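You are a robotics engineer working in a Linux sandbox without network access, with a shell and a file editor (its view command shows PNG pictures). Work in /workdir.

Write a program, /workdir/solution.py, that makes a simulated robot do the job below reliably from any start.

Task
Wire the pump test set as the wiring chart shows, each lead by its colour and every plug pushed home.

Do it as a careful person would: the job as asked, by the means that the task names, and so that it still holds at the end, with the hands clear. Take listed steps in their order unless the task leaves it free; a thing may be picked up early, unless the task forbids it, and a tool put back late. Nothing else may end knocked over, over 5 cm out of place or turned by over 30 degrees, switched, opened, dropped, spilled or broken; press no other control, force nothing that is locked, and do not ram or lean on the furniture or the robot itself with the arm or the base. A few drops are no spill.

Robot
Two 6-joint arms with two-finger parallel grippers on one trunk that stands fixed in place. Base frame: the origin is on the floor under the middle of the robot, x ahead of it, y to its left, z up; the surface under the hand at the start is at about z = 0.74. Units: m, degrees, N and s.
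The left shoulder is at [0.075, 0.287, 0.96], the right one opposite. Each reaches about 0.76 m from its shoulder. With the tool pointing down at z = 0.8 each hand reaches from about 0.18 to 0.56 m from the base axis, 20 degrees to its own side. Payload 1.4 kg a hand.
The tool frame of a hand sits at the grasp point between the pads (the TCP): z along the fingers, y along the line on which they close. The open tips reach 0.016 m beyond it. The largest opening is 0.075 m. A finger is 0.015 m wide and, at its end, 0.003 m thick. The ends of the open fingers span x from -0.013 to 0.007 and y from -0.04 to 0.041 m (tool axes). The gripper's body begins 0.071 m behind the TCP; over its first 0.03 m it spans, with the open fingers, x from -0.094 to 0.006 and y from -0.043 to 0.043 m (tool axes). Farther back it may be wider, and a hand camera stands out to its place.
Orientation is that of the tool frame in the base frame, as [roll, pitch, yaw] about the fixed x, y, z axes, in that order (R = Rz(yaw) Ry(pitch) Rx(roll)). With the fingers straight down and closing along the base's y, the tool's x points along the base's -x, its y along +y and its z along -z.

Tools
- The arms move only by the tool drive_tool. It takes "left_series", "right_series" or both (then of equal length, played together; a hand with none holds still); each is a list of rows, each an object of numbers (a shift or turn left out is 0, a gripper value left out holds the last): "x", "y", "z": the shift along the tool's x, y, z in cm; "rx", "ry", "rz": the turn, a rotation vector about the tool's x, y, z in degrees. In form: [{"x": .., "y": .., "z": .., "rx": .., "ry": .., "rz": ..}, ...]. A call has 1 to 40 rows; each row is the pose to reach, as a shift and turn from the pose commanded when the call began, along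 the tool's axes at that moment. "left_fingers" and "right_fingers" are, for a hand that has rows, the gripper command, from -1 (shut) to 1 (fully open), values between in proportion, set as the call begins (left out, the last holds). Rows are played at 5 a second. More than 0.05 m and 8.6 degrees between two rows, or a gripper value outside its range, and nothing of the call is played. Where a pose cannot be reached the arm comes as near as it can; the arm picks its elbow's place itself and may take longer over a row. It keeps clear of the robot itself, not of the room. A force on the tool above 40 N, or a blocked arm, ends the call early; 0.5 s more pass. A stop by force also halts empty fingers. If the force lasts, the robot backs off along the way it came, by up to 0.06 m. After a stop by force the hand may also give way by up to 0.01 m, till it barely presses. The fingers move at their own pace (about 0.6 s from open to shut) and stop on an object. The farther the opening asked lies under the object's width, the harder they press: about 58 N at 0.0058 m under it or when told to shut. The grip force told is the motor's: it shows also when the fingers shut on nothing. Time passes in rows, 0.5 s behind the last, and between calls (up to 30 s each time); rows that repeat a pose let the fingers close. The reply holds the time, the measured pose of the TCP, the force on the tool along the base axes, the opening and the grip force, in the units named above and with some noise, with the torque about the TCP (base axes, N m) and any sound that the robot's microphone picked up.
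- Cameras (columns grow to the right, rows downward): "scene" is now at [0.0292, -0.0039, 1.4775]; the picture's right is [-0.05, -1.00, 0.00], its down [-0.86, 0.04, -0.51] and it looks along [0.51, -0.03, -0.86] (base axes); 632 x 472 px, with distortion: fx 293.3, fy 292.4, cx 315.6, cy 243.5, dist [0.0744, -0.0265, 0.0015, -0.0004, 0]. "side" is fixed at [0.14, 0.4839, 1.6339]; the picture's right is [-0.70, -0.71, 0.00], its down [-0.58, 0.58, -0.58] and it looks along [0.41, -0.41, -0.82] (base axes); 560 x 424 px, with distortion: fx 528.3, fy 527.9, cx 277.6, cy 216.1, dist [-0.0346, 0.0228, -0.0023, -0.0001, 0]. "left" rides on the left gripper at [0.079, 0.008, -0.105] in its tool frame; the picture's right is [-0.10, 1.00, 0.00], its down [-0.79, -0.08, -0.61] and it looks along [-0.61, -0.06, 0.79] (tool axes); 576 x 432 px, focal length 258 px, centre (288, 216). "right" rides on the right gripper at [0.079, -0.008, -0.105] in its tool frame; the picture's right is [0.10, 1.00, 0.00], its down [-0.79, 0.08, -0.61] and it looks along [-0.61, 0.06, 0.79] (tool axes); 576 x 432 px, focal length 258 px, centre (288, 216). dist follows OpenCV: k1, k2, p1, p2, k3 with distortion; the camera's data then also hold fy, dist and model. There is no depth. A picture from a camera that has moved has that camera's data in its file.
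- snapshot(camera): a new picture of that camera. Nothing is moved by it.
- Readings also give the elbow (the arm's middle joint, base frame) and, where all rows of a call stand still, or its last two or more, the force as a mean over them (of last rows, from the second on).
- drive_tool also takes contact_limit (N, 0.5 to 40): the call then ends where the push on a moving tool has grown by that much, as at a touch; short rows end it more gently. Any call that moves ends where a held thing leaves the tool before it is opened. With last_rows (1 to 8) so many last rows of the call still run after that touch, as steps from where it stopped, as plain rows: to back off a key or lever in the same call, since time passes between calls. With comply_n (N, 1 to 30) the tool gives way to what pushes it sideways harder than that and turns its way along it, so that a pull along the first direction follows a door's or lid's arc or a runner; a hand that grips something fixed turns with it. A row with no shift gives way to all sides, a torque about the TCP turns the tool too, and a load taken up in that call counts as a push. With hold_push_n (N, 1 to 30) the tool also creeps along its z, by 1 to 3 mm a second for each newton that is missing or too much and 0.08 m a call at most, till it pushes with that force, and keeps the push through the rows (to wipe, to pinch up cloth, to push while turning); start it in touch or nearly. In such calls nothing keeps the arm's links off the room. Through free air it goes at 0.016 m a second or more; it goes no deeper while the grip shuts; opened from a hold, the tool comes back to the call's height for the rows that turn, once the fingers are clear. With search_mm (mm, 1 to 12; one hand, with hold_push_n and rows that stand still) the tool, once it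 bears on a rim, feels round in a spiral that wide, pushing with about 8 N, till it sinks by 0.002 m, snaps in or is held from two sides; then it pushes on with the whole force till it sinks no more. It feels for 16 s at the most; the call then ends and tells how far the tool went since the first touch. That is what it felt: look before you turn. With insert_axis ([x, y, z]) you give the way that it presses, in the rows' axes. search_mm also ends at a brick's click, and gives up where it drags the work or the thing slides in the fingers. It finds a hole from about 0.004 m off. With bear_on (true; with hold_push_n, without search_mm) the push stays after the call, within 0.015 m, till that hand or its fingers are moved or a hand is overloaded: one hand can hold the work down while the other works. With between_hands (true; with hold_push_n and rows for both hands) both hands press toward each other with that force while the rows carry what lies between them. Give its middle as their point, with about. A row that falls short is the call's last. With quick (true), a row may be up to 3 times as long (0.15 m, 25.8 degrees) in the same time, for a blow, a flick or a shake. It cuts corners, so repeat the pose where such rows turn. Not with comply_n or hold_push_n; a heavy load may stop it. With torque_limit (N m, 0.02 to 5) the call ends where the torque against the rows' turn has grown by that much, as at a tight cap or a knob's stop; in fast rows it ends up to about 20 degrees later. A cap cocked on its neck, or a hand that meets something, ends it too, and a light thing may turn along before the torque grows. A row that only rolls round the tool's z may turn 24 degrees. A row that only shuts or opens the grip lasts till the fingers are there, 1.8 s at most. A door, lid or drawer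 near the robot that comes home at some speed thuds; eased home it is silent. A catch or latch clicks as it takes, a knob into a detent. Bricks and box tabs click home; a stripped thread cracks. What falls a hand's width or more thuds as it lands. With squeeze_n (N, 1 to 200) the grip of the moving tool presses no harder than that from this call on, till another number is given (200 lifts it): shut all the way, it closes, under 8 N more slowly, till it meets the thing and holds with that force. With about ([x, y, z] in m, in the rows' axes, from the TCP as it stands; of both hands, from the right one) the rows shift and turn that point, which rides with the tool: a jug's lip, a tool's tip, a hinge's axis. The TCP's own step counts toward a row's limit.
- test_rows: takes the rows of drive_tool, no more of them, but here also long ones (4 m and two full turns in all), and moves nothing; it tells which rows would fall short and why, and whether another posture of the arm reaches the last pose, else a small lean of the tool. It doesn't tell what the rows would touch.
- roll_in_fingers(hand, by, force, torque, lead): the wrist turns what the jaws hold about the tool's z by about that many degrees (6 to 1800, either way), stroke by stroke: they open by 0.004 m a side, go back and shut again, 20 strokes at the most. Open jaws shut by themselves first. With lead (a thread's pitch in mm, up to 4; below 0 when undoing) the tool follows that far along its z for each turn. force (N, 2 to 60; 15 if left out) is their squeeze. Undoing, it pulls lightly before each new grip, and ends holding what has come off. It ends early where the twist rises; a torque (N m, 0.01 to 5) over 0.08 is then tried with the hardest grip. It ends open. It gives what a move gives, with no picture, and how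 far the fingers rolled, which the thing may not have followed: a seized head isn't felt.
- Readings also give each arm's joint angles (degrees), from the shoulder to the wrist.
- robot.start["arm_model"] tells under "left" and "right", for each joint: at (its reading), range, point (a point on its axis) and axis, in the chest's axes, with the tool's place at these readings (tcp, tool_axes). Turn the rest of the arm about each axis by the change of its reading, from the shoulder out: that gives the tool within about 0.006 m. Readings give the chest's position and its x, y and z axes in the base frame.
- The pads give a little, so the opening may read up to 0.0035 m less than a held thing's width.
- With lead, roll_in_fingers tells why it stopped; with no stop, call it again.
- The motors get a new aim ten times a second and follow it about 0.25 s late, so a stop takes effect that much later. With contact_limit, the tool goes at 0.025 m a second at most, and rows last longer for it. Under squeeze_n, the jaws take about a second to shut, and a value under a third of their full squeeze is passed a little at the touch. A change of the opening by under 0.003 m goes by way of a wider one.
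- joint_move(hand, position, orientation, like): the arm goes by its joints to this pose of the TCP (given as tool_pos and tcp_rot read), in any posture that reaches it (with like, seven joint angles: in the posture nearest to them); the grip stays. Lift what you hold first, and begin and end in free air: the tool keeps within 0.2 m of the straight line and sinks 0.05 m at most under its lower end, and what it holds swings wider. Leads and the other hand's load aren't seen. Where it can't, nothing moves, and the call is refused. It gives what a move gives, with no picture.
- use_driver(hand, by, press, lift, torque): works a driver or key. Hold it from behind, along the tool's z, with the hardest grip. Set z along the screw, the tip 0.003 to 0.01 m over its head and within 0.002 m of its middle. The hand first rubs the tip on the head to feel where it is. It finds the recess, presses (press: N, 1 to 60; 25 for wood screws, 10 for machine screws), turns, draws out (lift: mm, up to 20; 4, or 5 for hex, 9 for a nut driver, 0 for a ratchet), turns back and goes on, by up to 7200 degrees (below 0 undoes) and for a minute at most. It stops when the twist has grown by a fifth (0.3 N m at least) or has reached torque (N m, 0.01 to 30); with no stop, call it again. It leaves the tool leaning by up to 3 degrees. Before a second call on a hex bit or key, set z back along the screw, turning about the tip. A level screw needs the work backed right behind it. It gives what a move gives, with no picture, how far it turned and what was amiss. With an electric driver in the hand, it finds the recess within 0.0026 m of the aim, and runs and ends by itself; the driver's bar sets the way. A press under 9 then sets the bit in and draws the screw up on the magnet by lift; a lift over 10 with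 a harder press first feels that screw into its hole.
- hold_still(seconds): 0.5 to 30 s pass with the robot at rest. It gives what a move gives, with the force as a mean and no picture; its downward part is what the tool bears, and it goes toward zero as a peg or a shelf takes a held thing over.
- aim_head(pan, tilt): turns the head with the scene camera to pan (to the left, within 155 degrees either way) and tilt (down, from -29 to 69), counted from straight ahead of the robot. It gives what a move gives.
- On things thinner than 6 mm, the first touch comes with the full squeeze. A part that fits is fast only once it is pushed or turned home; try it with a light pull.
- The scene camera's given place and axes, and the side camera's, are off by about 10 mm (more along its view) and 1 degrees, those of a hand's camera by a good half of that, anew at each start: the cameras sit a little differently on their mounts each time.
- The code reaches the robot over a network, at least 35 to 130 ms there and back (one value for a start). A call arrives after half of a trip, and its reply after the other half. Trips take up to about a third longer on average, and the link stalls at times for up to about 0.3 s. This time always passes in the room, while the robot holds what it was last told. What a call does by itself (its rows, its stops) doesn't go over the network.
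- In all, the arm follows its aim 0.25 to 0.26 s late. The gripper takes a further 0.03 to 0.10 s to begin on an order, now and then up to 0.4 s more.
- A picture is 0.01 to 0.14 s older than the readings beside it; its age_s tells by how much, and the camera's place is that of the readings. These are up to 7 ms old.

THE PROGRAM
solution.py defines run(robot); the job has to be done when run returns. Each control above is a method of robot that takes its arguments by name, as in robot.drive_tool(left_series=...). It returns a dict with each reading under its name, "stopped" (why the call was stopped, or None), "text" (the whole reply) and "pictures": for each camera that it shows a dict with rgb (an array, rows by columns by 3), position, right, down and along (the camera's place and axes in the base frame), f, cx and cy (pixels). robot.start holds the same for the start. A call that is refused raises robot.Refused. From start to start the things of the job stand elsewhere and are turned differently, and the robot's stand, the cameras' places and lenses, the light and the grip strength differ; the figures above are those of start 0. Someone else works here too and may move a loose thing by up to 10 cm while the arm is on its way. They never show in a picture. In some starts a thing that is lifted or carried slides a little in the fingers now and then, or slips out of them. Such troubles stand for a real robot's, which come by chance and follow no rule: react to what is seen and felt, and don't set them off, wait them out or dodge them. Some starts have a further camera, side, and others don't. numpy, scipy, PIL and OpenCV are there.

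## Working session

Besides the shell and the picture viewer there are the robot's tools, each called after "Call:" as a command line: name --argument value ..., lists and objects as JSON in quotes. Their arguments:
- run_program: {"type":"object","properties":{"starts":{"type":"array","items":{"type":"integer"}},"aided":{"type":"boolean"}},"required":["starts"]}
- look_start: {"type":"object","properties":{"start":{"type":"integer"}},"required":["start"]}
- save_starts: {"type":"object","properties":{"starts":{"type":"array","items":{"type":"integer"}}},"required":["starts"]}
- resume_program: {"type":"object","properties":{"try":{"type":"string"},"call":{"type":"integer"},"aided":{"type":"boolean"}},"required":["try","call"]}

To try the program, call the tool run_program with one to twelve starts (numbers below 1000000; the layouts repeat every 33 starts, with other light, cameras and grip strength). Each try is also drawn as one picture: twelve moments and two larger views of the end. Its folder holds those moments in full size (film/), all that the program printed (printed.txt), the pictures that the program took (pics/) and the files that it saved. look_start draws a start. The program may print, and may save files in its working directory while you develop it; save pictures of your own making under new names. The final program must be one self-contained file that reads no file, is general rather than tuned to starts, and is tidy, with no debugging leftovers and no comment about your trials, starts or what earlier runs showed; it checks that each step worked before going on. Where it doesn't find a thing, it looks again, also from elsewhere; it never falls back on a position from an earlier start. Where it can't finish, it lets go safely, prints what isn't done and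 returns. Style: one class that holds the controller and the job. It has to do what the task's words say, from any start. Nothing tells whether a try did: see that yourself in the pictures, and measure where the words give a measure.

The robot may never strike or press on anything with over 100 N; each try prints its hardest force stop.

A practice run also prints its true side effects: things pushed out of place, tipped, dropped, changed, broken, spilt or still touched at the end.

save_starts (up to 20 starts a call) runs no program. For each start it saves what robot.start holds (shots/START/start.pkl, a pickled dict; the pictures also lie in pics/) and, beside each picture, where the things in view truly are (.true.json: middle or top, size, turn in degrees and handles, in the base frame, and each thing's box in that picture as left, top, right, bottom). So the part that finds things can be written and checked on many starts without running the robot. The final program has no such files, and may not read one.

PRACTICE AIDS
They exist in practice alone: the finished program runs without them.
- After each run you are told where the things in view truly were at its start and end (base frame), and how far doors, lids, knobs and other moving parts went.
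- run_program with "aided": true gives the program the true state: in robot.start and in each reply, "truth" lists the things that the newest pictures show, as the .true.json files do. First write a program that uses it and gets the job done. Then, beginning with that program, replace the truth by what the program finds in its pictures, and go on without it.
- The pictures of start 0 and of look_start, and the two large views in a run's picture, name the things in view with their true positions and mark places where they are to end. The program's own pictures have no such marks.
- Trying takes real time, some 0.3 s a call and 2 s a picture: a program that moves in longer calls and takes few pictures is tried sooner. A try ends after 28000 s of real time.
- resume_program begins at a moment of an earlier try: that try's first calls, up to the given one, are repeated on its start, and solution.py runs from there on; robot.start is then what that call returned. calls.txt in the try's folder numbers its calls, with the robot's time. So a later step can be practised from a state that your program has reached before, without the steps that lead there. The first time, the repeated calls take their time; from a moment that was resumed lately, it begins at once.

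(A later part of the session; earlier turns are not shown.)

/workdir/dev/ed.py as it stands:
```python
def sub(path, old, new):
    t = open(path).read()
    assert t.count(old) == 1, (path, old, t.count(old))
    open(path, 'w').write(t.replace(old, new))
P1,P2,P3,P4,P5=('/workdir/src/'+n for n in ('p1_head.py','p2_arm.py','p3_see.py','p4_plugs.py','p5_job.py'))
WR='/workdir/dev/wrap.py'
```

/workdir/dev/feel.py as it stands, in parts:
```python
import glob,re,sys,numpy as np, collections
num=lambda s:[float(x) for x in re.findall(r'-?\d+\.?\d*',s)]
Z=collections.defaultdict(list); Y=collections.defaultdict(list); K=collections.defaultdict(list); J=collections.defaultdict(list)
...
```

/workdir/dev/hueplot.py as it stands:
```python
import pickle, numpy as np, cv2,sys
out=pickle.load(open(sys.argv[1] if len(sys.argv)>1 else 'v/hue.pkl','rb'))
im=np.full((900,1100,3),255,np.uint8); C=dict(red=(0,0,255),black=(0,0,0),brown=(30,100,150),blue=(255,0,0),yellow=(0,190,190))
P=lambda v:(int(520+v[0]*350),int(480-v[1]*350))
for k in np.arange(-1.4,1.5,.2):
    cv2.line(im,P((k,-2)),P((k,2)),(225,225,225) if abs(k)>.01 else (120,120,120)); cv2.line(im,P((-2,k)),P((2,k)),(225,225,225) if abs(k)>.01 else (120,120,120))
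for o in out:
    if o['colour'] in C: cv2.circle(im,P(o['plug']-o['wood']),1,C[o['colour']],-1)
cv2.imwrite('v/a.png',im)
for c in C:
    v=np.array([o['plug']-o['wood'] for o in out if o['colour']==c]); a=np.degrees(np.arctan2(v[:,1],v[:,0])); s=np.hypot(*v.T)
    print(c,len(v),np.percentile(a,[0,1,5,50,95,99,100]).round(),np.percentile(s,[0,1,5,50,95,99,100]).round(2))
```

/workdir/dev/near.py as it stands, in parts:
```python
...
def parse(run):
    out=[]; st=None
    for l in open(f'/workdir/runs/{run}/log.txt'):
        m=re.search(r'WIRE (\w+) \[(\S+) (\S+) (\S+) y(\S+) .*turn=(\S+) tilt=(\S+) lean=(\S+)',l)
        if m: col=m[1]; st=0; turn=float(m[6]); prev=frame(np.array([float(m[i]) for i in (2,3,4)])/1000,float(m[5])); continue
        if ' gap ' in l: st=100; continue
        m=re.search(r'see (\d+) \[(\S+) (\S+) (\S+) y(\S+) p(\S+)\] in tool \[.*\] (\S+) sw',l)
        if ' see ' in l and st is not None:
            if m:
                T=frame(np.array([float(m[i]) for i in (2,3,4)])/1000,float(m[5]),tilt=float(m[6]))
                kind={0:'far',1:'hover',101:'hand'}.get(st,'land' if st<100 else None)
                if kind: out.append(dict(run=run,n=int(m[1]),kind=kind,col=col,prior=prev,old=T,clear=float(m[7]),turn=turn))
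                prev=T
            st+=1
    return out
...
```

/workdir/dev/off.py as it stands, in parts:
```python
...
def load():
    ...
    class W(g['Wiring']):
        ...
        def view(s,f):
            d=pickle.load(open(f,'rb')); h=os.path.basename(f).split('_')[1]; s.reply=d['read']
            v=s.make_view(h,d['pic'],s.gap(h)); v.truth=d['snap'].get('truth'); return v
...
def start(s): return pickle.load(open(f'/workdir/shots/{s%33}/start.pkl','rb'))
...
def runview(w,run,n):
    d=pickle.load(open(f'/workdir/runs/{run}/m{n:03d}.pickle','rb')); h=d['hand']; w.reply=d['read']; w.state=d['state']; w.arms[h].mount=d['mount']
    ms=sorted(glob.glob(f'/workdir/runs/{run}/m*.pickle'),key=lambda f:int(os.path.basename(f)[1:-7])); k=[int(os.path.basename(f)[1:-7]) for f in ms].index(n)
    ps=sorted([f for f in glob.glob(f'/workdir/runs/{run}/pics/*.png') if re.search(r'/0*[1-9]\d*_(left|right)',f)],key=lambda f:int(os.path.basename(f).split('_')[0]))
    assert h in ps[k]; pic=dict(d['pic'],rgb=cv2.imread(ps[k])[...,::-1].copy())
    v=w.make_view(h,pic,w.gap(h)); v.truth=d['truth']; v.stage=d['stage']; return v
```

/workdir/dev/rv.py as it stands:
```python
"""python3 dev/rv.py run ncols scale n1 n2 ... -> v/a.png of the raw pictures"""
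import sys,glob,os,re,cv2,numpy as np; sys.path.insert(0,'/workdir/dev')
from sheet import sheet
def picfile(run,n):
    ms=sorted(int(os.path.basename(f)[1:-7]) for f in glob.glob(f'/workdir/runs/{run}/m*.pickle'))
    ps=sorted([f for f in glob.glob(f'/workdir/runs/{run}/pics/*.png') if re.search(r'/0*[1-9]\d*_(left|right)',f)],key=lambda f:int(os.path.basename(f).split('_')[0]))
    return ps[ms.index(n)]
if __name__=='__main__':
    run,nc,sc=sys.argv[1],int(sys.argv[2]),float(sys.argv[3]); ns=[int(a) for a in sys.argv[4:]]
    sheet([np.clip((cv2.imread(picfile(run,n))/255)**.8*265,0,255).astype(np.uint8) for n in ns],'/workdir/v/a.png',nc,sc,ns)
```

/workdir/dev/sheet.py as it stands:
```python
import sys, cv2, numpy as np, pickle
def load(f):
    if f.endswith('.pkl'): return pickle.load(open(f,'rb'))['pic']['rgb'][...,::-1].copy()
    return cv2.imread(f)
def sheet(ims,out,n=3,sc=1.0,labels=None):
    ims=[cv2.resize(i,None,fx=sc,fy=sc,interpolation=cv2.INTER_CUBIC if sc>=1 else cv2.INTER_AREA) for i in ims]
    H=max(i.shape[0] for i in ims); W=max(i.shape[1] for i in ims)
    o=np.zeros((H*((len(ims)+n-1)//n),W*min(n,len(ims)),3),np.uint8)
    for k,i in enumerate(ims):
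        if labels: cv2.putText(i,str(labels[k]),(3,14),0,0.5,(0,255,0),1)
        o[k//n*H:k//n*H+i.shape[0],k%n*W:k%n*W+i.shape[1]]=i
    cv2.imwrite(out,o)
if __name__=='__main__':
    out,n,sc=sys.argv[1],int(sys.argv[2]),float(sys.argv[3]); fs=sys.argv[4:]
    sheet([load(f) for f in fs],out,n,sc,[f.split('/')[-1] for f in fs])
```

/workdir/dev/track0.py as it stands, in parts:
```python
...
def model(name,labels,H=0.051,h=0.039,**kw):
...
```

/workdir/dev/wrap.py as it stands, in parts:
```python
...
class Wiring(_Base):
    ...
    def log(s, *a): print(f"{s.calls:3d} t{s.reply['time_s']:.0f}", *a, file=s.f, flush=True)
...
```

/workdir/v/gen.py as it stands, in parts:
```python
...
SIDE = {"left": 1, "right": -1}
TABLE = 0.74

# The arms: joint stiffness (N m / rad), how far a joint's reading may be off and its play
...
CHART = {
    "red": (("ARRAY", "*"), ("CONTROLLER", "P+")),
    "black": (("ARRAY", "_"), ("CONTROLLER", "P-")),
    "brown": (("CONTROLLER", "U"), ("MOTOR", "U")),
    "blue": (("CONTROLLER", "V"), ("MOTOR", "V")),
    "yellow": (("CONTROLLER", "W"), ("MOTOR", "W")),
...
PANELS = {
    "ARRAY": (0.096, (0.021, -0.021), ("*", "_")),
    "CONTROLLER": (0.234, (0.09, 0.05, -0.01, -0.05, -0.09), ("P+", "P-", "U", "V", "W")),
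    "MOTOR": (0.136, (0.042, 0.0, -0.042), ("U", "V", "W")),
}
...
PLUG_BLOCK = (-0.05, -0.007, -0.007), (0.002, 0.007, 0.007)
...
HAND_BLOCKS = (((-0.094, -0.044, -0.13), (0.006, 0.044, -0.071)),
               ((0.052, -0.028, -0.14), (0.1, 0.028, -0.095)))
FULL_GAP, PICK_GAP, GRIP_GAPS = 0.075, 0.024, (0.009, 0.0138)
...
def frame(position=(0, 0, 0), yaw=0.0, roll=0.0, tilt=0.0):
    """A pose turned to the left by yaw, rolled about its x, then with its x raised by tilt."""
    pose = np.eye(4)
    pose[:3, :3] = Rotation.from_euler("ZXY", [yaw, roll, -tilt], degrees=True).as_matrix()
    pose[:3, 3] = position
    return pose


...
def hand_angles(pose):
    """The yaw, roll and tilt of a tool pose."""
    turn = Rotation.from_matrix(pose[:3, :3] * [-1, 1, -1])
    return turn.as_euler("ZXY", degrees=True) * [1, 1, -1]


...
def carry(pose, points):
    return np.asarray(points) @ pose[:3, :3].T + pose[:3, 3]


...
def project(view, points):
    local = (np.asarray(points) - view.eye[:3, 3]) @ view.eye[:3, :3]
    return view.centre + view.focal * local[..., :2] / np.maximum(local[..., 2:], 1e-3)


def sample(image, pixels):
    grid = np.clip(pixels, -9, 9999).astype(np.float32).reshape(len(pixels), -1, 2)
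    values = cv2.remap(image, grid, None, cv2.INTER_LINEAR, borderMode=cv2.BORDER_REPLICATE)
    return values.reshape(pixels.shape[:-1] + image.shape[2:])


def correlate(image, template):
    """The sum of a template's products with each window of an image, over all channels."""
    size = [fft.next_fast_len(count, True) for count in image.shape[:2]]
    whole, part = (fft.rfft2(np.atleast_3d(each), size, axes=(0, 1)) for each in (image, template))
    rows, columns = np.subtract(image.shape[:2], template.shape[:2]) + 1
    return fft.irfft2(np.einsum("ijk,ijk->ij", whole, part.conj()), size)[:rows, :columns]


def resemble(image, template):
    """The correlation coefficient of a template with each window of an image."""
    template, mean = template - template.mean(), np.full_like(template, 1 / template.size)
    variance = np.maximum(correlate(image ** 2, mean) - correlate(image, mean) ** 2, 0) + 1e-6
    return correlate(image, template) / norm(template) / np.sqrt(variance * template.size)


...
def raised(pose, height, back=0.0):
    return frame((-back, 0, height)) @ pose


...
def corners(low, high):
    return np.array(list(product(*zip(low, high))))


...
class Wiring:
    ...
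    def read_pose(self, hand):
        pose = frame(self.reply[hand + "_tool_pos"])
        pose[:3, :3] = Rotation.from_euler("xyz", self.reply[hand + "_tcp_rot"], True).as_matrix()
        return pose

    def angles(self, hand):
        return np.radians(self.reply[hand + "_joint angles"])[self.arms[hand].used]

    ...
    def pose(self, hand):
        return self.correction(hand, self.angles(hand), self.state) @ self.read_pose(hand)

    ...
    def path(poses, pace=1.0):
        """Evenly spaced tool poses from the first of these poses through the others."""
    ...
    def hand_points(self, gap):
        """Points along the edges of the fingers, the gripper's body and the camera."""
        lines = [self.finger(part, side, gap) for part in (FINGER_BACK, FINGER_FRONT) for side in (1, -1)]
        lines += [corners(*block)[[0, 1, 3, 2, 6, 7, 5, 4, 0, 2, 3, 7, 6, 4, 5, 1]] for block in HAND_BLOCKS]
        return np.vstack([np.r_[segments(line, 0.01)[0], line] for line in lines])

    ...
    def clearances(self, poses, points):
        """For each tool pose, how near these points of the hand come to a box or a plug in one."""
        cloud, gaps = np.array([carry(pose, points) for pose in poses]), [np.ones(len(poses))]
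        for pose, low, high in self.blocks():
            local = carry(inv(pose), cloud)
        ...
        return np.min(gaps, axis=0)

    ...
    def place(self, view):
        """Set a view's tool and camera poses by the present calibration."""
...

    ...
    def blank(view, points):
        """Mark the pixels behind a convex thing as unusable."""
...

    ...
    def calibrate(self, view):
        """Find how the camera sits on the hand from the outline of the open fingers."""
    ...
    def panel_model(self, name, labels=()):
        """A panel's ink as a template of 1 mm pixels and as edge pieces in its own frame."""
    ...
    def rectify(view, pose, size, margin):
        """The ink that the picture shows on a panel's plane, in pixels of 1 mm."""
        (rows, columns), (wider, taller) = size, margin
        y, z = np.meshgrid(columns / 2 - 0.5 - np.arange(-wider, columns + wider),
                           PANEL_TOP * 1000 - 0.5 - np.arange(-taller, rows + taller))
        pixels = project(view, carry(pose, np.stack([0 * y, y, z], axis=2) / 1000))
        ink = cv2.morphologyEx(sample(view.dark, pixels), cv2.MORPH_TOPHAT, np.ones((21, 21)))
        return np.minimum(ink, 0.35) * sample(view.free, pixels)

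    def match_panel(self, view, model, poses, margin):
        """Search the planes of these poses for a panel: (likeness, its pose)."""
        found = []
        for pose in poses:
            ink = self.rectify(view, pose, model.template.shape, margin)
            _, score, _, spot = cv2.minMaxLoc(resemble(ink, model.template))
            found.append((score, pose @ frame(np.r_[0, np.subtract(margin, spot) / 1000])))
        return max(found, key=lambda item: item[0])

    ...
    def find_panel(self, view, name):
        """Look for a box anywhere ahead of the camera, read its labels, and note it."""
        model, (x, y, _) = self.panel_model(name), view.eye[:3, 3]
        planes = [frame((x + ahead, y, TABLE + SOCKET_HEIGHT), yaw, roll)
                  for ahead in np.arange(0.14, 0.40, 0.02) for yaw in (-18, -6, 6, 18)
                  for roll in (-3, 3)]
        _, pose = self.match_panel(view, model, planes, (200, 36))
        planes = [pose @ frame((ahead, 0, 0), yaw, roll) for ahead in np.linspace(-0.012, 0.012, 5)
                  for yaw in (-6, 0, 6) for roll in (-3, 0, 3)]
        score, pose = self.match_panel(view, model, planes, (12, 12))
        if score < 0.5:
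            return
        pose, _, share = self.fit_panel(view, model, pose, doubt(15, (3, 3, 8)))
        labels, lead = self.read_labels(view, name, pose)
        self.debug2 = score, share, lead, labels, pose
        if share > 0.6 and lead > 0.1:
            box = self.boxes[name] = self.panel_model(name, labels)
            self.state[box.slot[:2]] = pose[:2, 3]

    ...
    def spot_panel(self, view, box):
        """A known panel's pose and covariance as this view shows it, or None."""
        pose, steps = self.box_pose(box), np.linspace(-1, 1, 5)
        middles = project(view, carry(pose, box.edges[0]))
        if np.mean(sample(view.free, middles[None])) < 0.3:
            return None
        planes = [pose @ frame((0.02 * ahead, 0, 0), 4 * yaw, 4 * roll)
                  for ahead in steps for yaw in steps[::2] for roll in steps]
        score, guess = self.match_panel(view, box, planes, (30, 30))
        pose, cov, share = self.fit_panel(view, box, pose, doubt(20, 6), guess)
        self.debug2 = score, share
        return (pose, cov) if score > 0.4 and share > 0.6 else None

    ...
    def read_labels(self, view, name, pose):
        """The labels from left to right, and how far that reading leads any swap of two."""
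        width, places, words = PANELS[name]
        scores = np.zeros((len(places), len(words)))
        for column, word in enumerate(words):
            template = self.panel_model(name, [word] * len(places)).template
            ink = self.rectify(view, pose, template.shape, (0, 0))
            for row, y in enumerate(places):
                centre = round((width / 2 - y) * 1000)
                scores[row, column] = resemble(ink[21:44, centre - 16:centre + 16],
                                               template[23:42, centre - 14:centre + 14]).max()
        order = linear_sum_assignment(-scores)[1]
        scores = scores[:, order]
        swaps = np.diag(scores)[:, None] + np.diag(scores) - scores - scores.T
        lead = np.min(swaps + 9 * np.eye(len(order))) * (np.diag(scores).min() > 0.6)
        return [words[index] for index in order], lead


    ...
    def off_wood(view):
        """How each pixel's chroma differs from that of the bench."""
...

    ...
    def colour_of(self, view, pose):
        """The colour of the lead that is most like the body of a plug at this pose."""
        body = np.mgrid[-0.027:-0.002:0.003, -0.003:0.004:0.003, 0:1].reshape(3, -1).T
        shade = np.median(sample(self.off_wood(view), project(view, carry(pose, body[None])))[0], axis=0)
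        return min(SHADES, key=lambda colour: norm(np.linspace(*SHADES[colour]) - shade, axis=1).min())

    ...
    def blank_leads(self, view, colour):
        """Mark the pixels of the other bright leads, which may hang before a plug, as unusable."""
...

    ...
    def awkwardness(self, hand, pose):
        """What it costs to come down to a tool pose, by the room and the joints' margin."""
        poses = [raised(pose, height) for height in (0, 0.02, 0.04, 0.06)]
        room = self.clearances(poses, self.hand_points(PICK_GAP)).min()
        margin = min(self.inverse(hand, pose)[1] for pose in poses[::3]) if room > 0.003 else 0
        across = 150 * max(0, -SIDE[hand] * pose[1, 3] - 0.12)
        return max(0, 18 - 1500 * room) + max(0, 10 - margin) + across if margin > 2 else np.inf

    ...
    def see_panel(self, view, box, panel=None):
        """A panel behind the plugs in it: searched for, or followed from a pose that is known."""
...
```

```bash
cd /workdir && grep -c "robot's body" runs/0[23]*/log.txt | grep -v ":0"; cd dev && cat > y1.py <<'EOF'
from off import *
g=load(); globals().update(g)
w=W(pickle.load(open('/workdir/shots/207/start.pkl','rb')))
print(w.arms['right'].points)
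for n in (387,394,399,404,409):
    v=runview(w,'039_start207',n); P=carry(w.read_pose('right'),w.hand_points(0.024)); r=norm((P-w.arms['right'].points[0])[:,:2],axis=1)
    print(n,w.read_pose('right')[:3,3],hand_angles(w.read_pose('right')),np.degrees(v.angles).round(),r.min().round(3),P[np.argmin(r)],P[np.argmin(P[:,0])])
EOF
python3 y1.py; cd ..; python3 dev/rv.py 039_start230 3 0.8 529 531 534
```

```text
runs/031_start17/log.txt:1
runs/031_start18/log.txt:2
runs/031_start19/log.txt:9
runs/039_start207/log.txt:14
[[ 0.0598 -0.2999  0.9192]
 [ 0.0798 -0.3007  0.9601]
 [ 0.111  -0.302   1.2222]
 [ 0.3619 -0.3124  1.2461]
 [ 0.4015 -0.3141  1.1722]
 [ 0.3621 -0.3122  1.1368]]
387 [ 0.2897 -0.4178  0.8322] [-9.7593  2.1446 37.4307] [-34. -12. 157.   1.  74. -19.] 0.097 [ 0.132  -0.3642  0.8836] [ 0.1225 -0.4193  0.8815]
394 [ 0.2894 -0.4171  0.8306] [-10.0946   2.2211  37.5331] [-34. -11. 157.  -0.  74. -18.] 0.096 [ 0.1319 -0.3626  0.8817] [ 0.1221 -0.4177  0.8796]
399 [ 0.2981 -0.403   0.8317] [-24.8424   2.8049  38.8553] [-25. -14. 160.  -5.  88.   2.] 0.094 [ 0.1468 -0.3354  0.8779] [ 0.135  -0.3608  0.8766]
404 [ 0.2983 -0.4147  0.8376] [-0.2907  1.0645 40.5084] [-36. -11. 156.   1.  67. -28.] 0.113 [ 0.1315 -0.3866  0.8796] [ 0.1312 -0.4426  0.8786]
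409 [ 0.2974 -0.4098  0.8393] [-10.8935   1.2907  40.6125] [-31. -15. 159.  -3.  76. -15.] 0.094 [ 0.1385 -0.3517  0.8811] [ 0.1279 -0.4066  0.8798]
```

View /workdir/v/a.png

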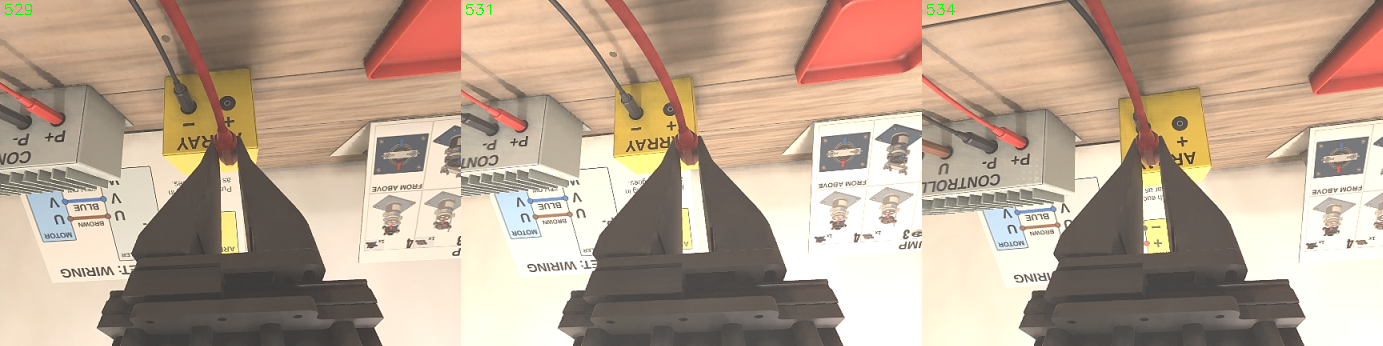

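```bash
cd /workdir/dev && cat > y2.py <<'EOF'
from off import *
g=load(); globals().update(g)
num=lambda s:[float(x) for x in re.findall(r'-?\d+\.?\d*',s)]
def cases(runs):
  for run in runs:
    s=int(run.split('start')[1]); w=W(pickle.load(open(f'/workdir/shots/{s}/start.pkl','rb')))
    for n in PANELS: w.boxes[n]=w.panel_model(n,PANELS[n][2] if n!='MOTOR' else ('V','W','U'))
    for colour, ends in CHART.items():
        for name, label in ends:
            box = w.boxes[name]; w.sockets.append(Record(colour=colour, box=box, label=label, done=False, out=0,y=PANELS[name][1][box.labels.index(label)]))
    L=open(f'/workdir/runs/{run}/log.txt').read().split('\n'); k=None
    for i,l in enumerate(L):
        if 'JOB' in l:
            t=l.split('] ')[1].split(); k=([x for x in w.sockets if x.box.name[:4]==t[0] and x.label==t[1]]+[None])[0]
        if 'snap' in l and k: k.done=True
        if ' see ' in l and l.split()[-2]=='0.00' and ' pan ' not in L[i+1] and k and 'inspect' not in L[i+1]:
            a=num(l.split('see')[1]); n=int(a[0]); v=runview(w,run,n)
            w.blank(v,carry(frame(np.array(a[1:4])/1000,a[4],0,a[5]),corners(*PLUG_BLOCK)))
            yield run,n,w,v,k
if __name__=='__main__':
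  import collections; D=collections.defaultdict(list)
  for run,n,w,v,k in cases(sys.argv[1:]):
    w.debug2=(0,0); p=w.see_panel(v,k.box); D[k.box.name,k.label].append(w.debug2)
    if p is None: print(run,n,k.box.name,k.label,np.round(w.debug2,2))
  for k,v in sorted(D.items()): print(k,*np.sort(v,0).T.round(2))
EOF
python3 y2.py $(ls ../runs | grep ^039_)
```

```text
039_start200 516 ARRAY * [0.34 0.19]
039_start205 792 ARRAY * [0.35 0.23]
039_start214 623 ARRAY * [0.37 0.99]
039_start230 529 ARRAY * [0.35 0.21]
039_start230 531 ARRAY * [0.39 0.96]
039_start230 534 ARRAY * [0.37 0.97]
039_start230 569 ARRAY * [0.32 0.21]
039_start230 571 ARRAY * [0.39 0.95]
039_start230 574 ARRAY * [0.35 0.97]
039_start230 609 ARRAY * [0.33 0.2 ]
039_start230 611 ARRAY * [0.43 0.16]
039_start231 646 ARRAY * [0.34 0.26]
039_start246 499 ARRAY * [0.37 0.25]
039_start256 397 MOTOR W [0 0]
039_start85 604 ARRAY * [0.35 0.93]
('ARRAY', '*') [0.32 0.33 0.34 0.34 0.35 0.35 0.35 0.35 0.37 0.37 0.37 0.39 0.39 0.41 0.42 0.43 0.43 0.46 0.48 0.48 0.48 0.5  0.52 0.52 0.52 0.56] [0.16 0.19 0.2  0.21 0.21 0.23 0.25 0.26 0.89 0.9  0.92 0.92 0.93 0.93 0.93 0.94 0.95 0.95 0.96 0.97 0.97 0.99 0.99 0.99 0.99 0.99]
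('ARRAY', '_') [0.55 0.6  0.6  0.61 0.62 0.62 0.62 0.65 0.68 0.69 0.69 0.73 0.76] [0.94 0.94 0.95 0.96 0.97 0.97 0.98 0.98 0.99 0.99 0.99 1.   1.  ]
('CONTROLLER', 'P+') [0.46 0.52 0.55 0.55 0.58 0.59 0.59 0.61 0.64 0.65 0.67 0.75] [0.95 0.96 0.97 0.97 0.97 0.97 0.97 0.98 0.98 0.99 0.99 1.  ]
('CONTROLLER', 'P-') [0.63 0.65 0.69 0.72 0.72 0.72 0.76 0.78 0.79 0.8  0.83 0.87] [0.96 0.96 0.96 0.96 0.97 0.97 0.97 0.97 0.97 0.98 0.99 0.99]
('CONTROLLER', 'U') [0.51 0.65 0.71 0.71 0.72 0.73 0.74 0.79 0.82 0.84 0.85 0.85] [0.96 0.97 0.97 0.97 0.97 0.97 0.97 0.98 0.98 0.99 0.99 1.  ]
('CONTROLLER', 'V') [0.47 0.47 0.47 0.47 0.48 0.48 0.49 0.49 0.5  0.58 0.59 0.62] [0.96 0.97 0.97 0.98 0.99 0.99 0.99 0.99 0.99 1.   1.   1.  ]
('CONTROLLER', 'W') [0.55 0.62 0.63 0.65 0.67 0.68 0.68 0.69 0.72 0.78 0.8  0.85] [0.96 0.97 0.97 0.97 0.97 0.98 0.98 0.98 0.99 1.   1.   1.  ]
('MOTOR', 'U') [0.46 0.49 0.64 0.65 0.66 0.77 0.78 0.79 0.79 0.81 0.81 0.83] [0.96 0.96 0.96 0.97 0.97 0.98 0.98 0.99 0.99 0.99 0.99 0.99]
('MOTOR', 'V') [0.45 0.46 0.5  0.53 0.54 0.54 0.55 0.55 0.55 0.58 0.67 0.74] [0.92 0.96 0.97 0.98 0.98 0.99 0.99 0.99 0.99 0.99 0.99 1.  ]
('MOTOR', 'W') [0.   0.6  0.61 0.63 0.67 0.67 0.69 0.69 0.7  0.82 0.83 0.83 0.88] [0.   0.91 0.91 0.93 0.95 0.98 0.99 0.99 0.99 0.99 0.99 1.   1.  ]
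```

```bash
cd /workdir/dev && python3 - <<'EOF'
from ed import *
sub(P1, '''def resemble(image, template):
    """The correlation coefficient of a template with each window of an image."""
    template, mean = template - template.mean(), np.full_like(template, 1 / template.size)
    variance = np.maximum(correlate(image ** 2, mean) - correlate(image, mean) ** 2, 0) + 1e-6
    return correlate(image, template) / norm(template) / np.sqrt(variance * template.size)
''', '''def resemble(image, usable, template):
    """The correlation coefficient of a template with the usable pixels in each window of an image."""
    def covariance(product, first, second):
        return product - first * second / count

    image, ones = image * usable, np.ones_like(template)
    count, seen, drawn = correlate(usable, ones) + 1, correlate(image, ones), correlate(usable, template)
    least = 0.6 * template.var() * template.size
    return covariance(correlate(image, template), seen, drawn) / np.sqrt(
        np.maximum(covariance(correlate(image ** 2, ones), seen, seen), 1e-6 * template.size)
        * np.maximum(covariance(correlate(usable, template ** 2), drawn, drawn), least))
''')
sub(P1, "    def covariance(product, first, second):\n        return product - first", "    def covariance(both, first, second):\n        return both - first")
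sub(P3, '''"""The ink that the picture shows on a panel's plane, in pixels of 1 mm."""''', '''"""The ink that the picture shows on a panel's plane in pixels of 1 mm, and the usable ones."""''')
sub(P3, "return np.minimum(ink, 0.35) * sample(view.free, pixels)", "return np.array([np.minimum(ink, 0.35), sample(view.free, pixels)])")
sub(P3, "resemble(ink, model.template)", "resemble(*ink, model.template)")
sub(P3, "resemble(ink[21:44, centre - 16:centre + 16],", "resemble(*ink[:, 21:44, centre - 16:centre + 16],")
EOF
time python3 y2.py $(ls ../runs | grep ^039_)
```

```text
039_start256 397 MOTOR W [0 0]
('ARRAY', '*') [0.6  0.6  0.62 0.63 0.65 0.65 0.66 0.66 0.66 0.68 0.69 0.69 0.69 0.69 0.7  0.7  0.71 0.72 0.73 0.75 0.76 0.77 0.77 0.8  0.81 0.83] [0.89 0.9  0.92 0.92 0.93 0.93 0.93 0.93 0.93 0.94 0.95 0.95 0.95 0.96 0.96 0.97 0.97 0.97 0.97 0.97 0.98 0.99 0.99 0.99 0.99 0.99]
('ARRAY', '_') [0.64 0.67 0.69 0.69 0.7  0.71 0.72 0.73 0.75 0.75 0.77 0.79 0.82] [0.94 0.94 0.95 0.96 0.97 0.97 0.98 0.98 0.99 0.99 0.99 1.   1.  ]
('CONTROLLER', 'P+') [0.75 0.76 0.79 0.79 0.79 0.8  0.83 0.83 0.83 0.84 0.86 0.89] [0.95 0.96 0.97 0.97 0.97 0.97 0.97 0.98 0.98 0.99 0.99 1.  ]
('CONTROLLER', 'P-') [0.81 0.81 0.83 0.83 0.84 0.84 0.84 0.84 0.85 0.89 0.89 0.91] [0.96 0.96 0.96 0.96 0.97 0.97 0.97 0.97 0.97 0.98 0.99 0.99]
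('CONTROLLER', 'U') [0.8  0.83 0.83 0.84 0.84 0.84 0.84 0.86 0.86 0.89 0.89 0.9 ] [0.96 0.97 0.97 0.97 0.97 0.97 0.97 0.98 0.98 0.99 0.99 1.  ]
('CONTROLLER', 'V') [0.73 0.75 0.76 0.77 0.77 0.77 0.77 0.78 0.79 0.8  0.84 0.88] [0.96 0.97 0.97 0.98 0.99 0.99 0.99 0.99 0.99 1.   1.   1.  ]
('CONTROLLER', 'W') [0.76 0.77 0.77 0.8  0.81 0.82 0.83 0.83 0.83 0.85 0.85 0.87] [0.96 0.97 0.97 0.97 0.97 0.98 0.98 0.98 0.99 1.   1.   1.  ]
('MOTOR', 'U') [0.76 0.79 0.83 0.83 0.84 0.84 0.84 0.86 0.87 0.87 0.88 0.89] [0.96 0.96 0.96 0.97 0.97 0.98 0.98 0.99 0.99 0.99 0.99 0.99]
('MOTOR', 'V') [0.71 0.73 0.78 0.83 0.83 0.83 0.84 0.84 0.84 0.84 0.86 0.89] [0.92 0.96 0.97 0.98 0.98 0.99 0.99 0.99 0.99 0.99 0.99 1.  ]
('MOTOR', 'W') [0.   0.77 0.81 0.81 0.84 0.88 0.9  0.92 0.92 0.93 0.94 0.94 0.94] [0.   0.91 0.91 0.93 0.95 0.98 0.99 0.99 0.99 0.99 0.99 1.   1.  ]
real	0m32.638s
user	0m32.613s
sys	0m0.184s
```

```bash
cd /workdir/dev && cat > y3.py <<'EOF'
from off import *
g=load(); globals().update(g)
for run in sys.argv[1:]:
    s=int(run.split('start')[1]); w=W(pickle.load(open(f'/workdir/shots/{s}/start.pkl','rb')))
    ms=sorted(int(os.path.basename(f)[1:-7]) for f in glob.glob(f'/workdir/runs/{run}/m*.pickle')); out=[]
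    for n,exp in zip(ms,('ARRAY','CONTROLLER','MOTOR','CONTROLLER')):
        v=runview(w,run,n); ok=w.calibrate(v); w.place(v)
        for name in PANELS:
            w.debug2=None; w.boxes={}; w.find_panel(v,name); d=w.debug2
            if d or name==exp: out.append((name[0] if name==exp else name[0].lower())+('+' if w.boxes else '-')+(f'{d[0]:.2f}/{d[1]:.2f}/{d[2]:.2f}/{"".join(d[3]) if name!="CONTROLLER" or "".join(d[3])!="P+P-UVW" else ""}@{d[4][1,3]:.2f}' if d else ''))
    print(s,*out,flush=True)
EOF
R=($(ls ../runs | grep ^039_)); time (python3 y3.py ${R[@]:0:6} > ../v/o1 & python3 y3.py ${R[@]:6} > ../v/o2; wait); cat ../v/o1 ../v/o2
```

```text
200 A+0.80/0.99/0.31/*_@0.22 a+0.85/0.98/0.40/*_@0.22 C+0.78/0.99/0.36/@-0.04 m-0.65/0.57/0.00/UVW@0.24 a-0.62/0.52/0.00/_*@-0.33 M+0.81/1.00/0.54/VWU@-0.31 a-0.66/0.53/0.00/_*@-0.07 C+0.80/1.00/0.37/@-0.04 m-0.61/0.44/0.48/UVW@-0.09
205 A+0.78/0.99/0.33/*_@0.27 m-0.53/0.50/0.00/UVW@0.29 a-0.67/0.58/0.00/_*@-0.02 C+0.79/1.00/0.37/@0.01 m-0.59/0.54/0.45/UVW@-0.04 a-0.61/0.49/0.00/*_@-0.24 M+0.80/1.00/0.56/VWU@-0.26 a-0.67/0.59/0.00/_*@-0.02 C+0.81/1.00/0.37/@0.01 m+0.83/1.00/0.54/VWU@-0.26
207 A+0.90/1.00/0.41/*_@0.17 m-0.58/0.44/0.00/UVW@0.19 a+0.89/1.00/0.41/*_@0.16 C+0.80/1.00/0.36/@-0.10 m-0.60/0.52/0.47/UVW@-0.15 a-0.66/0.53/0.00/_*@-0.11 c-0.54/1.00/0.00/P-P+UVW@-0.08 M+0.78/1.00/0.57/VWU@-0.35 a-0.67/0.54/0.00/_*@-0.12 C+0.78/1.00/0.38/@-0.09 m-0.60/0.51/0.52/UVW@-0.14
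214 A+0.81/0.99/0.35/*_@0.27 m-0.52/0.53/0.00/UVW@0.29 a-0.66/0.55/0.00/_*@-0.03 C+0.77/1.00/0.39/@0.00 m-0.59/0.50/0.46/UVW@-0.05 a-0.60/0.55/0.00/*_@-0.28 M+0.79/1.00/0.53/VWU@-0.26 a-0.67/0.57/0.00/_*@-0.02 C+0.80/1.00/0.35/@0.01 m+0.82/0.99/0.54/VWU@-0.26
230 A+0.75/0.99/0.27/*_@0.27 m-0.55/0.43/0.00/VWU@0.25 a-0.65/0.54/0.00/_*@-0.03 C+0.75/1.00/0.35/@0.00 m-0.58/0.54/0.46/UVW@-0.05 a-0.60/0.47/0.00/*_@-0.24 M+0.79/1.00/0.53/VWU@-0.26 a-0.68/0.56/0.00/_*@-0.02 C+0.78/1.00/0.39/@0.01 m+0.80/1.00/0.54/VWU@-0.26
231 A+0.76/0.99/0.31/*_@0.27 m-0.51/0.47/0.00/WVU@0.29 a-0.65/0.59/0.00/_*@-0.02 C+0.76/1.00/0.36/@0.01 m-0.58/0.55/0.50/UVW@-0.04 a-0.64/0.48/0.00/*_@-0.24 M+0.83/1.00/0.53/VWU@-0.26 a-0.69/0.55/0.00/_*@-0.02 C+0.81/1.00/0.38/@0.01 m+0.84/1.00/0.53/VWU@-0.26
245 A+0.89/1.00/0.40/*_@0.27 m-0.57/0.46/0.00/UVW@0.29 a-0.68/0.55/0.00/_*@-0.02 C+0.83/1.00/0.36/@0.01 m-0.62/0.53/0.45/UVW@-0.04 a-0.60/0.48/0.00/*_@-0.24 M+0.79/1.00/0.54/VWU@-0.26 a-0.67/0.54/0.00/_*@-0.02 C+0.76/1.00/0.37/@0.01 m+0.80/1.00/0.53/VWU@-0.26
246 A+0.80/0.99/0.31/*_@0.27 m-0.55/0.47/0.00/UVW@0.29 a+0.76/1.00/0.36/*_@0.26 C+0.74/1.00/0.38/@0.00 m-0.59/0.53/0.48/UVW@-0.05 a-0.61/0.51/0.00/*_@-0.24 M+0.82/1.00/0.53/VWU@-0.26 a-0.67/0.56/0.00/_*@-0.01 C+0.81/1.00/0.37/@0.01 m+0.83/0.99/0.53/VWU@-0.26
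253 A+0.88/1.00/0.38/*_@0.27 m-0.57/0.41/0.00/VWU@0.25 a-0.66/0.54/0.00/_*@-0.03 C+0.81/1.00/0.37/@0.01 m-0.60/0.53/0.50/UVW@-0.04 a-0.62/0.49/0.00/*_@-0.24 M+0.76/0.99/0.54/VWU@-0.26 a-0.65/0.52/0.00/_*@-0.01 C+0.73/1.00/0.38/@0.02 m-0.77/0.99/0.00/VWU@-0.25
256 A+0.86/0.99/0.38/*_@0.27 m-0.54/0.44/0.00/WVU@0.29 a-0.67/0.55/0.00/_*@-0.02 C+0.83/1.00/0.38/@0.01 m-0.62/0.53/0.51/UVW@-0.04 a-0.64/0.46/0.00/*_@-0.24 M+0.83/1.00/0.52/VWU@-0.26 a-0.69/0.55/0.00/_*@-0.02 C+0.84/1.00/0.37/@0.01 m-0.84/1.00/0.00/VWU@-0.26
73 A+0.90/1.00/0.38/*_@0.27 m-0.57/0.45/0.00/UVW@0.29 a+0.76/1.00/0.38/*_@0.27 C+0.83/1.00/0.39/@0.01 m-0.64/0.60/0.51/UVW@-0.04 a-0.61/0.53/0.00/_*@-0.28 M+0.79/1.00/0.56/VWU@-0.26 a-0.66/0.56/0.00/_*@-0.02 C+0.81/1.00/0.37/@0.01 m+0.75/1.00/0.55/VWU@-0.26
85 A+0.80/0.99/0.30/*_@0.22 m-0.56/0.47/0.00/VUW@0.20 a+0.79/0.99/0.32/*_@0.22 C+0.78/1.00/0.36/@-0.04 m-0.57/0.50/0.46/UVW@-0.10 a-0.63/0.48/0.00/*_@-0.29 M+0.80/1.00/0.55/VWU@-0.31 a-0.67/0.56/0.00/_*@-0.07 C+0.81/1.00/0.38/@-0.04 m-0.62/0.52/0.49/UVW@-0.09
real	1m6.815s
user	2m10.037s
sys	0m0.437s
```

```bash
cd /workdir/dev && python3 - <<'EOF'
from ed import *
sub(P3, "if share > 0.6 and lead > 0.1:", "if share > 0.85 and lead > 0.1:")
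sub(P3, "if score > 0.4 and share > 0.6 else None", "if score > 0.4 and share > 0.7 else None")
EOF
cat > y1.py <<'EOF'
from off import *
g=load(); globals().update(g)
R=[]
for run in sorted(glob.glob('/workdir/runs/03[1349]_*')):
    s=int(run.split('start')[1]); w=W(start(s)); L=open(run+'/log.txt').read().split('\n')
    hit=[int(l.split()[0]) for l in L if "robot's body" in l]
    for f in glob.glob(run+'/m*.pickle'):
        n=int(os.path.basename(f)[1:-7]); d=pickle.load(open(f,'rb')); w.reply=d['read']; h=d['hand']
        P=carry(w.read_pose(h),corners(*HAND_BLOCKS[1])); r=norm(P[:,:2]-(0.06,0.3*SIDE[h]),axis=1)
        R.append((round(P[:,0].min(),3),round(r.min(),3),s,n,h,n-1 in hit,P[np.argmin(P[:,0])].round(3),hand_angles(w.read_pose(h)).round(),np.degrees(w.angles(h))[2].round()))
R.sort(key=lambda r:r[0])
for r in R[:26]+[r for r in R[26:] if r[5]]: print(*r)
EOF
python3 y1.py; grep -h -B3 "robot's body" ../runs/031_start1[789]/log.txt | grep -v " see" | cut -c1-170 | head -24
```

```text
0.122 0.095 207 394 right True [ 0.122 -0.418  0.88 ] [-10.   2.  38.] 157.0
0.123 0.096 207 387 right True [ 0.123 -0.419  0.882] [-10.   2.  37.] 157.0
0.127 0.109 19 2022 right True [ 0.127 -0.214  0.879] [60.  1. 39.] 156.0
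0.127 0.109 19 2024 right True [ 0.127 -0.213  0.879] [60.  1. 39.] 156.0
0.128 0.094 207 409 right True [ 0.128 -0.407  0.88 ] [-11.   1.  41.] 159.0
0.129 0.12 19 1986 right True [ 0.129 -0.202  0.879] [58.  1. 38.] 153.0
0.129 0.12 19 1988 right True [ 0.129 -0.202  0.879] [58.  1. 38.] 154.0
0.131 0.112 207 404 right True [ 0.131 -0.443  0.879] [-0.  1. 41.] 156.0
0.135 0.097 207 399 right True [ 0.135 -0.361  0.877] [-25.   3.  39.] 160.0
0.144 0.112 19 2178 right False [ 0.144 -0.227  0.869] [71.  0. 39.] 156.0
0.145 0.16 19 1546 right False [ 0.145 -0.112  0.877] [ 6.  2. 38.] 146.0
0.146 0.161 19 1548 right True [ 0.146 -0.112  0.877] [ 6.  2. 38.] 146.0
0.151 0.116 19 2080 right False [ 0.151 -0.228  0.872] [72.  0. 39.] 155.0
0.152 0.118 19 2434 right False [ 0.152 -0.227  0.868] [73. -0. 40.] 156.0
0.153 0.127 19 2180 right False [ 0.153 -0.213  0.845] [71.  0. 40.] 156.0
0.153 0.095 256 638 right False [ 0.153 -0.32   0.949] [49.  1.  9.] 144.0
0.157 0.098 256 649 right False [ 0.157 -0.312  0.88 ] [50.  1.  8.] 149.0
0.158 0.129 19 2082 right False [ 0.158 -0.217  0.843] [72.  0. 40.] 156.0
0.158 0.128 19 2436 right False [ 0.158 -0.218  0.844] [74.  0. 40.] 156.0
0.158 0.099 256 640 right False [ 0.158 -0.31   0.9  ] [48.  2.  8.] 147.0
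0.165 0.105 256 643 right False [ 0.165 -0.304  0.878] [49.  1.  9.] 147.0
0.166 0.171 25 38 right False [ 0.166 -0.117  0.873] [-76.  -1.  37.] 147.0
0.166 0.377 29 282 left False [ 0.166 -0.117  1.035] [-3. -3.  2.] 58.0
0.166 0.185 88 17 left False [0.166 0.506 1.041] [1. 1. 0.] 111.0
0.166 0.169 256 42 right False [ 0.166 -0.118  0.873] [-77.  -2.  37.] 147.0
0.167 0.188 19 1511 right False [ 0.167 -0.145  0.875] [-2.  3. 37.] 141.0
559 t992      landed [-1.9 -1.1  0.5] shift [0.4 0.4] tips 0.7416 [-1.4, 1.5, 7.7]
560 t994      gap 0.0118 56.8
562 t996 DROP blue
569 t1002      text ["right hand out of reach, approached as far as the arm can: row 1 (row 1: the arm would meet the robot's body; short by 0.013 m and 2.0 degrees)"]
--
653 t1332      landed [ 1.6 -0.7  0.7] shift [-1.6  0. ] tips 0.7422 [-1.2, 0.2, 6.0]
654 t1334      gap 0.0118 55.5
655 t1335 DROP black
663 t1343      text ["left hand out of reach, approached as far as the arm can: row 2 (row 2: the arm would meet the robot's body; short by 0.025 m and 4.0 degrees)"]
664 t1344      text ["left hand out of reach, approached as far as the arm can: row 1 (row 1: the arm would meet the robot's body; short by 0.029 m and 4.0 degrees)"]
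--
1541 t2814 survey 26 yellow[315 -129 y-175]1.09
1542 t2814 JOB ('yellow', 'last') [315.4 -129.1 745.2 y-175.0 p-0.0] MOTO W right lay turn=180 tilt=37 lean=0 roll=0 cost=44
1547 t2828      text ["right hand out of reach, approached as far as the arm can: row 1 (row 1: the arm would meet the robot's body; short by 0.018 m and 0.0 degrees)"]
1549 t2833      text ["right hand out of reach, approached as far as the arm can: row 1 (row 1: the arm would meet the robot's body; short by 0.024 m and 0.0 degrees)"]
--
1958 t3620   done 7
1982 t3670 survey 24 red[475 -9 y-24]1.40 yellow[553 -215 y18]1.45 yellow[248 -42 y60]1.06
1983 t3670 JOB ('yellow', 0) [248.0 -42.3 746.2 y60.1 p0.0] CONT W right direct turn=0 tilt=37 lean=0 roll=0 cost=0
1985 t3678      text ["right hand out of reach, approached as far as the arm can: row 13 (row 13: the arm would meet the robot's body; short by 0.013 m and 3.0 degrees)"]
1987 t3683      text ["right hand out of reach, approached as far as the arm can: row 1 (row 1: the arm would meet the robot's body; short by 0.017 m and 2.0 degrees)"]
1989 t3688      text ["right hand out of reach, approached as far as the arm can: row 1 (row 1: the arm would meet the robot's body; short by 0.026 m and 2.0 degrees)"]
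--
1989 t3688   done 7
```

```bash
cd /workdir && python3 dev/sheet.py v/a.png 6 1.0 $(for p in "205 448" "207 423" "73 496"; do set -- $p; ls runs/039_start$1/o*.png | awk -F'/o' -v n=$2 '$2+0<=n' | tail -3 | sed -n '1p;3p'; done) && cp v/a.png v/b.png && python3 dev/scenes.py 039_start207 220 520 4 0.62 && python3 -c "
import cv2,numpy as np
a,b=cv2.imread('v/a.png'),cv2.imread('v/b.png'); W=max(a.shape[1],b.shape[1])
cv2.imwrite('v/a.png',np.vstack([np.pad(i,((0,0),(0,W-i.shape[1]),(0,0))) for i in (b,a)]))"; cat dev/scenes.py
```

```text
"""python3 dev/scenes.py run first last ncols scale -> v/a.png of the scene snapshots before each job"""
import sys,glob,os,re,cv2,numpy as np; sys.path.insert(0,'/workdir/dev')
from sheet import sheet
run,a,b,nc,sc=sys.argv[1],int(sys.argv[2]),int(sys.argv[3]),int(sys.argv[4]),float(sys.argv[5])
ps=sorted([f for f in glob.glob(f'/workdir/runs/{run}/pics/*_scene.png') if int(os.path.basename(f).split('_')[0])>0],key=lambda f:int(os.path.basename(f).split('_')[0]))
jobs=[' '.join([l.split()[0]]+[w.strip("(',)") for w in l.split()[3:5]]) for l in open(f'/workdir/runs/{run}/log.txt') if ' JOB ' in l]+['end']*9
sel=[(p,j) for p,j in zip(ps,jobs)][a:b]
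sheet([cv2.imread(p)[150:335,70:560] for p,j in sel],'/workdir/v/a.png',nc,sc,[j for p,j in sel])Traceback (most recent call last):
  File "/workdir/dev/scenes.py", line 8, in <module>
    sheet([cv2.imread(p)[150:335,70:560] for p,j in sel],'/workdir/v/a.png',nc,sc,[j for p,j in sel])
    ~~~~~^^^^^^^^^^^^^^^^^^^^^^^^^^^^^^^^^^^^^^^^^^^^^^^^^^^^^^^^^^^^^^^^^^^^^^^^^^^^^^^^^^^^^^^^^^^^
  File "/workdir/dev/sheet.py", line 7, in sheet
    H=max(i.shape[0] for i in ims); W=max(i.shape[1] for i in ims)
ValueError: max() iterable argument is empty
```

View /workdir/v/a.png

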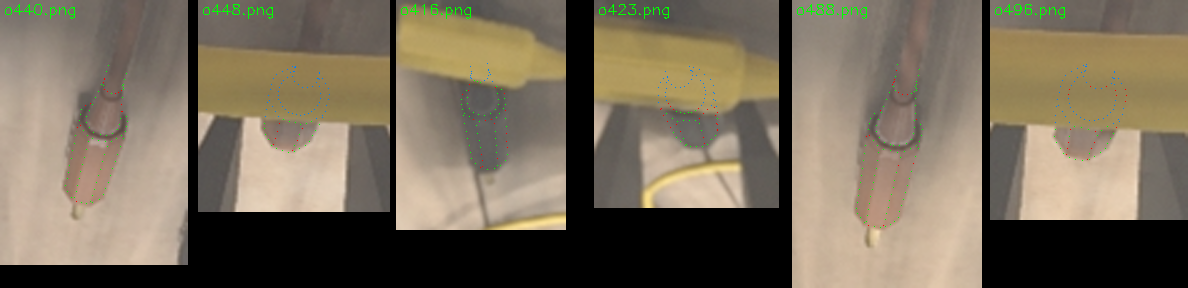

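```bash
cd /workdir/dev && python3 - <<'EOF'
from ed import *
sub(P4, '''        """The colour of the lead that is most like the body of a plug at this pose."""
        body = np.mgrid[-0.027:-0.002:0.003, -0.003:0.004:0.003, 0:1].reshape(3, -1).T
        shade = np.median(sample(self.off_wood(view), project(view, carry(pose, body[None])))[0], axis=0)
''', '''        """The colour of the lead that is most like what shows of a plug's body at this pose."""
        top = np.mgrid[-0.027:-0.002:0.003, -0.003:0.004:0.003, 0.003:1].reshape(3, 1, -1).T
        pixels = project(view, carry(pose, top))
        shades = sample(self.off_wood(view), pixels)[sample(view.free, pixels) > 0.9]
        if not len(shades):
            return None
        shade = np.median(shades, axis=0)
''')
sub(P1, '''TABLE = 0.74
''', '''# The height of the bench, and the least x at which a low hand clears the robot's own stand.
TABLE, STAND = 0.74, 0.138
''')
sub(P5, '''        poses = [raised(pose, height) for height in (0, 0.02, 0.04, 0.06)]
        room = self.clearances(poses, self.hand_points(PICK_GAP)).min()
''', '''        poses, points = [raised(pose, height) for height in (0, 0.02, 0.04, 0.06)], self.hand_points(PICK_GAP)
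        room = min(self.clearances(poses, points).min(), carry(pose, points)[:, 0].min() - STAND)
''')
EOF
cat > y4.py <<'EOF'
"""colour test on every logged sighting"""
from off import *
g=load(); globals().update(g); out=[]
num=lambda s:[float(x) for x in re.findall(r'-?\d+\.?\d*',s)]
for run in sys.argv[1:]:
    s=int(run.split('start')[1]); w=W(pickle.load(open(f'/workdir/shots/{s}/start.pkl','rb')))
    L=open(f'/workdir/runs/{run}/log.txt').read().split('\n')
    for i,l in enumerate(L):
        if 'JOB' in l: col=l.split("'")[1]
        if ' see ' in l and l.split()[-2]!='0.00':
            c=L[i+1].split()[3] if 'inspect' in L[i+1] else col
            a=num(l.split('see')[1]); n=int(a[0]); v=runview(w,run,n); pose=frame(np.array(a[1:4])/1000,a[4],0,a[5])
            if a[-1]+a[-2]<.6: continue
            if 'inspect' not in L[i+1]: w.blank_leads(v,c)
            k=w.colour_of(v,pose)
            if k!=c: print(run,c,k,l[:120])
            top = np.mgrid[-0.027:-0.002:0.003, -0.003:0.004:0.003, 0.003:1].reshape(3, 1, -1).T
            px = project(v, carry(pose, top)); sh=sample(w.off_wood(v), px)[sample(v.free, px) > 0.9]
            if len(sh): out.append(dict(run=run,n=n,colour=c,plug=np.median(sh,0),wood=0,tinted=a[-1],z=a[8],insp='inspect' in L[i+1]))
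pickle.dump(out,open('/workdir/v/hue3.pkl','wb'))
EOF
time python3 y4.py $(ls ../runs | grep ^039_); cd ..; python3 dev/hueplot.py v/hue3.pkl
```

```text
039_start205 blue black  49 t80      see 49 [314.5 -299.5 748.3 y-73.2 p0.6] in tool [-17.7  -2.7  23.8] 0.58 0.91 blue
039_start205 blue black 216 t298      see 216 [334.2 -325.9 747.8 y-87.9 p1.5] in tool [-18.4  -1.5  24.2] 0.63 0.89 blue
039_start207 blue black  57 t90      see 57 [241.0 -408.6 749.3 y-89.2 p0.5] in tool [-18.    1.4  23.9] 0.65 0.77 blue
039_start245 blue black  48 t79      see 48 [306.5 -349.2 748.4 y-88.2 p0.8] in tool [-18.7   0.4  24.5] 0.61 0.87 blue
039_start245 blue black 567 t710      see 567 [305.3 -390.1 748.1 y-82.9 p0.1] in tool [-19.3  -1.3  25.3] 0.65 0.84 blue
039_start253 blue black 538 t657      see 538 [247.7 -397.1 749.0 y-83.4 p0.8] in tool [-17.1  -5.   23.7] 0.63 0.94 blue
039_start253 blue black 546 t663      see 546 [247.9 -395.9 749.2 y-82.7 p0.6] in tool [-17.8   0.3  23.8] 0.66 0.93 blue
039_start256 blue black  51 t82      see 51 [243.2 -312.3 747.9 y-88.2 p-0.5] in tool [-19.4  -7.6  26.1] 0.56 0.80 blue
039_start256 blue black 714 t904      see 714 [267.1 -385.4 748.4 y-82.0 p0.8] in tool [-18.6   1.6  24.5] 0.64 0.84 blue
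039_start85 blue black 667 t836      see 667 [294.1 -440.0 747.4 y-85.5 p0.4] in tool [-18.    0.4  25. ] 0.63 0.87 blue
red 157 [-21. -20. -17.  -9.  -4.  -3.  -2.] [0.3  0.31 0.33 0.63 1.02 1.07 1.09]
black 164 [-142. -141. -136. -130. -124. -119. -113.] [0.09 0.1  0.12 0.19 0.24 0.25 0.25]
brown 174 [-99. -70. -59.  -4.  25.  26.  27.] [0.04 0.05 0.06 0.14 0.29 0.31 0.32]
blue 152 [-135. -134. -134. -126. -122. -119. -119.] [0.34 0.37 0.39 0.72 1.03 1.06 1.07]
yellow 162 [78. 81. 83. 86. 90. 91. 91.] [0.28 0.29 0.31 0.63 0.9  0.95 0.98]
real	0m19.586s
user	0m18.673s
sys	0m0.956s
```

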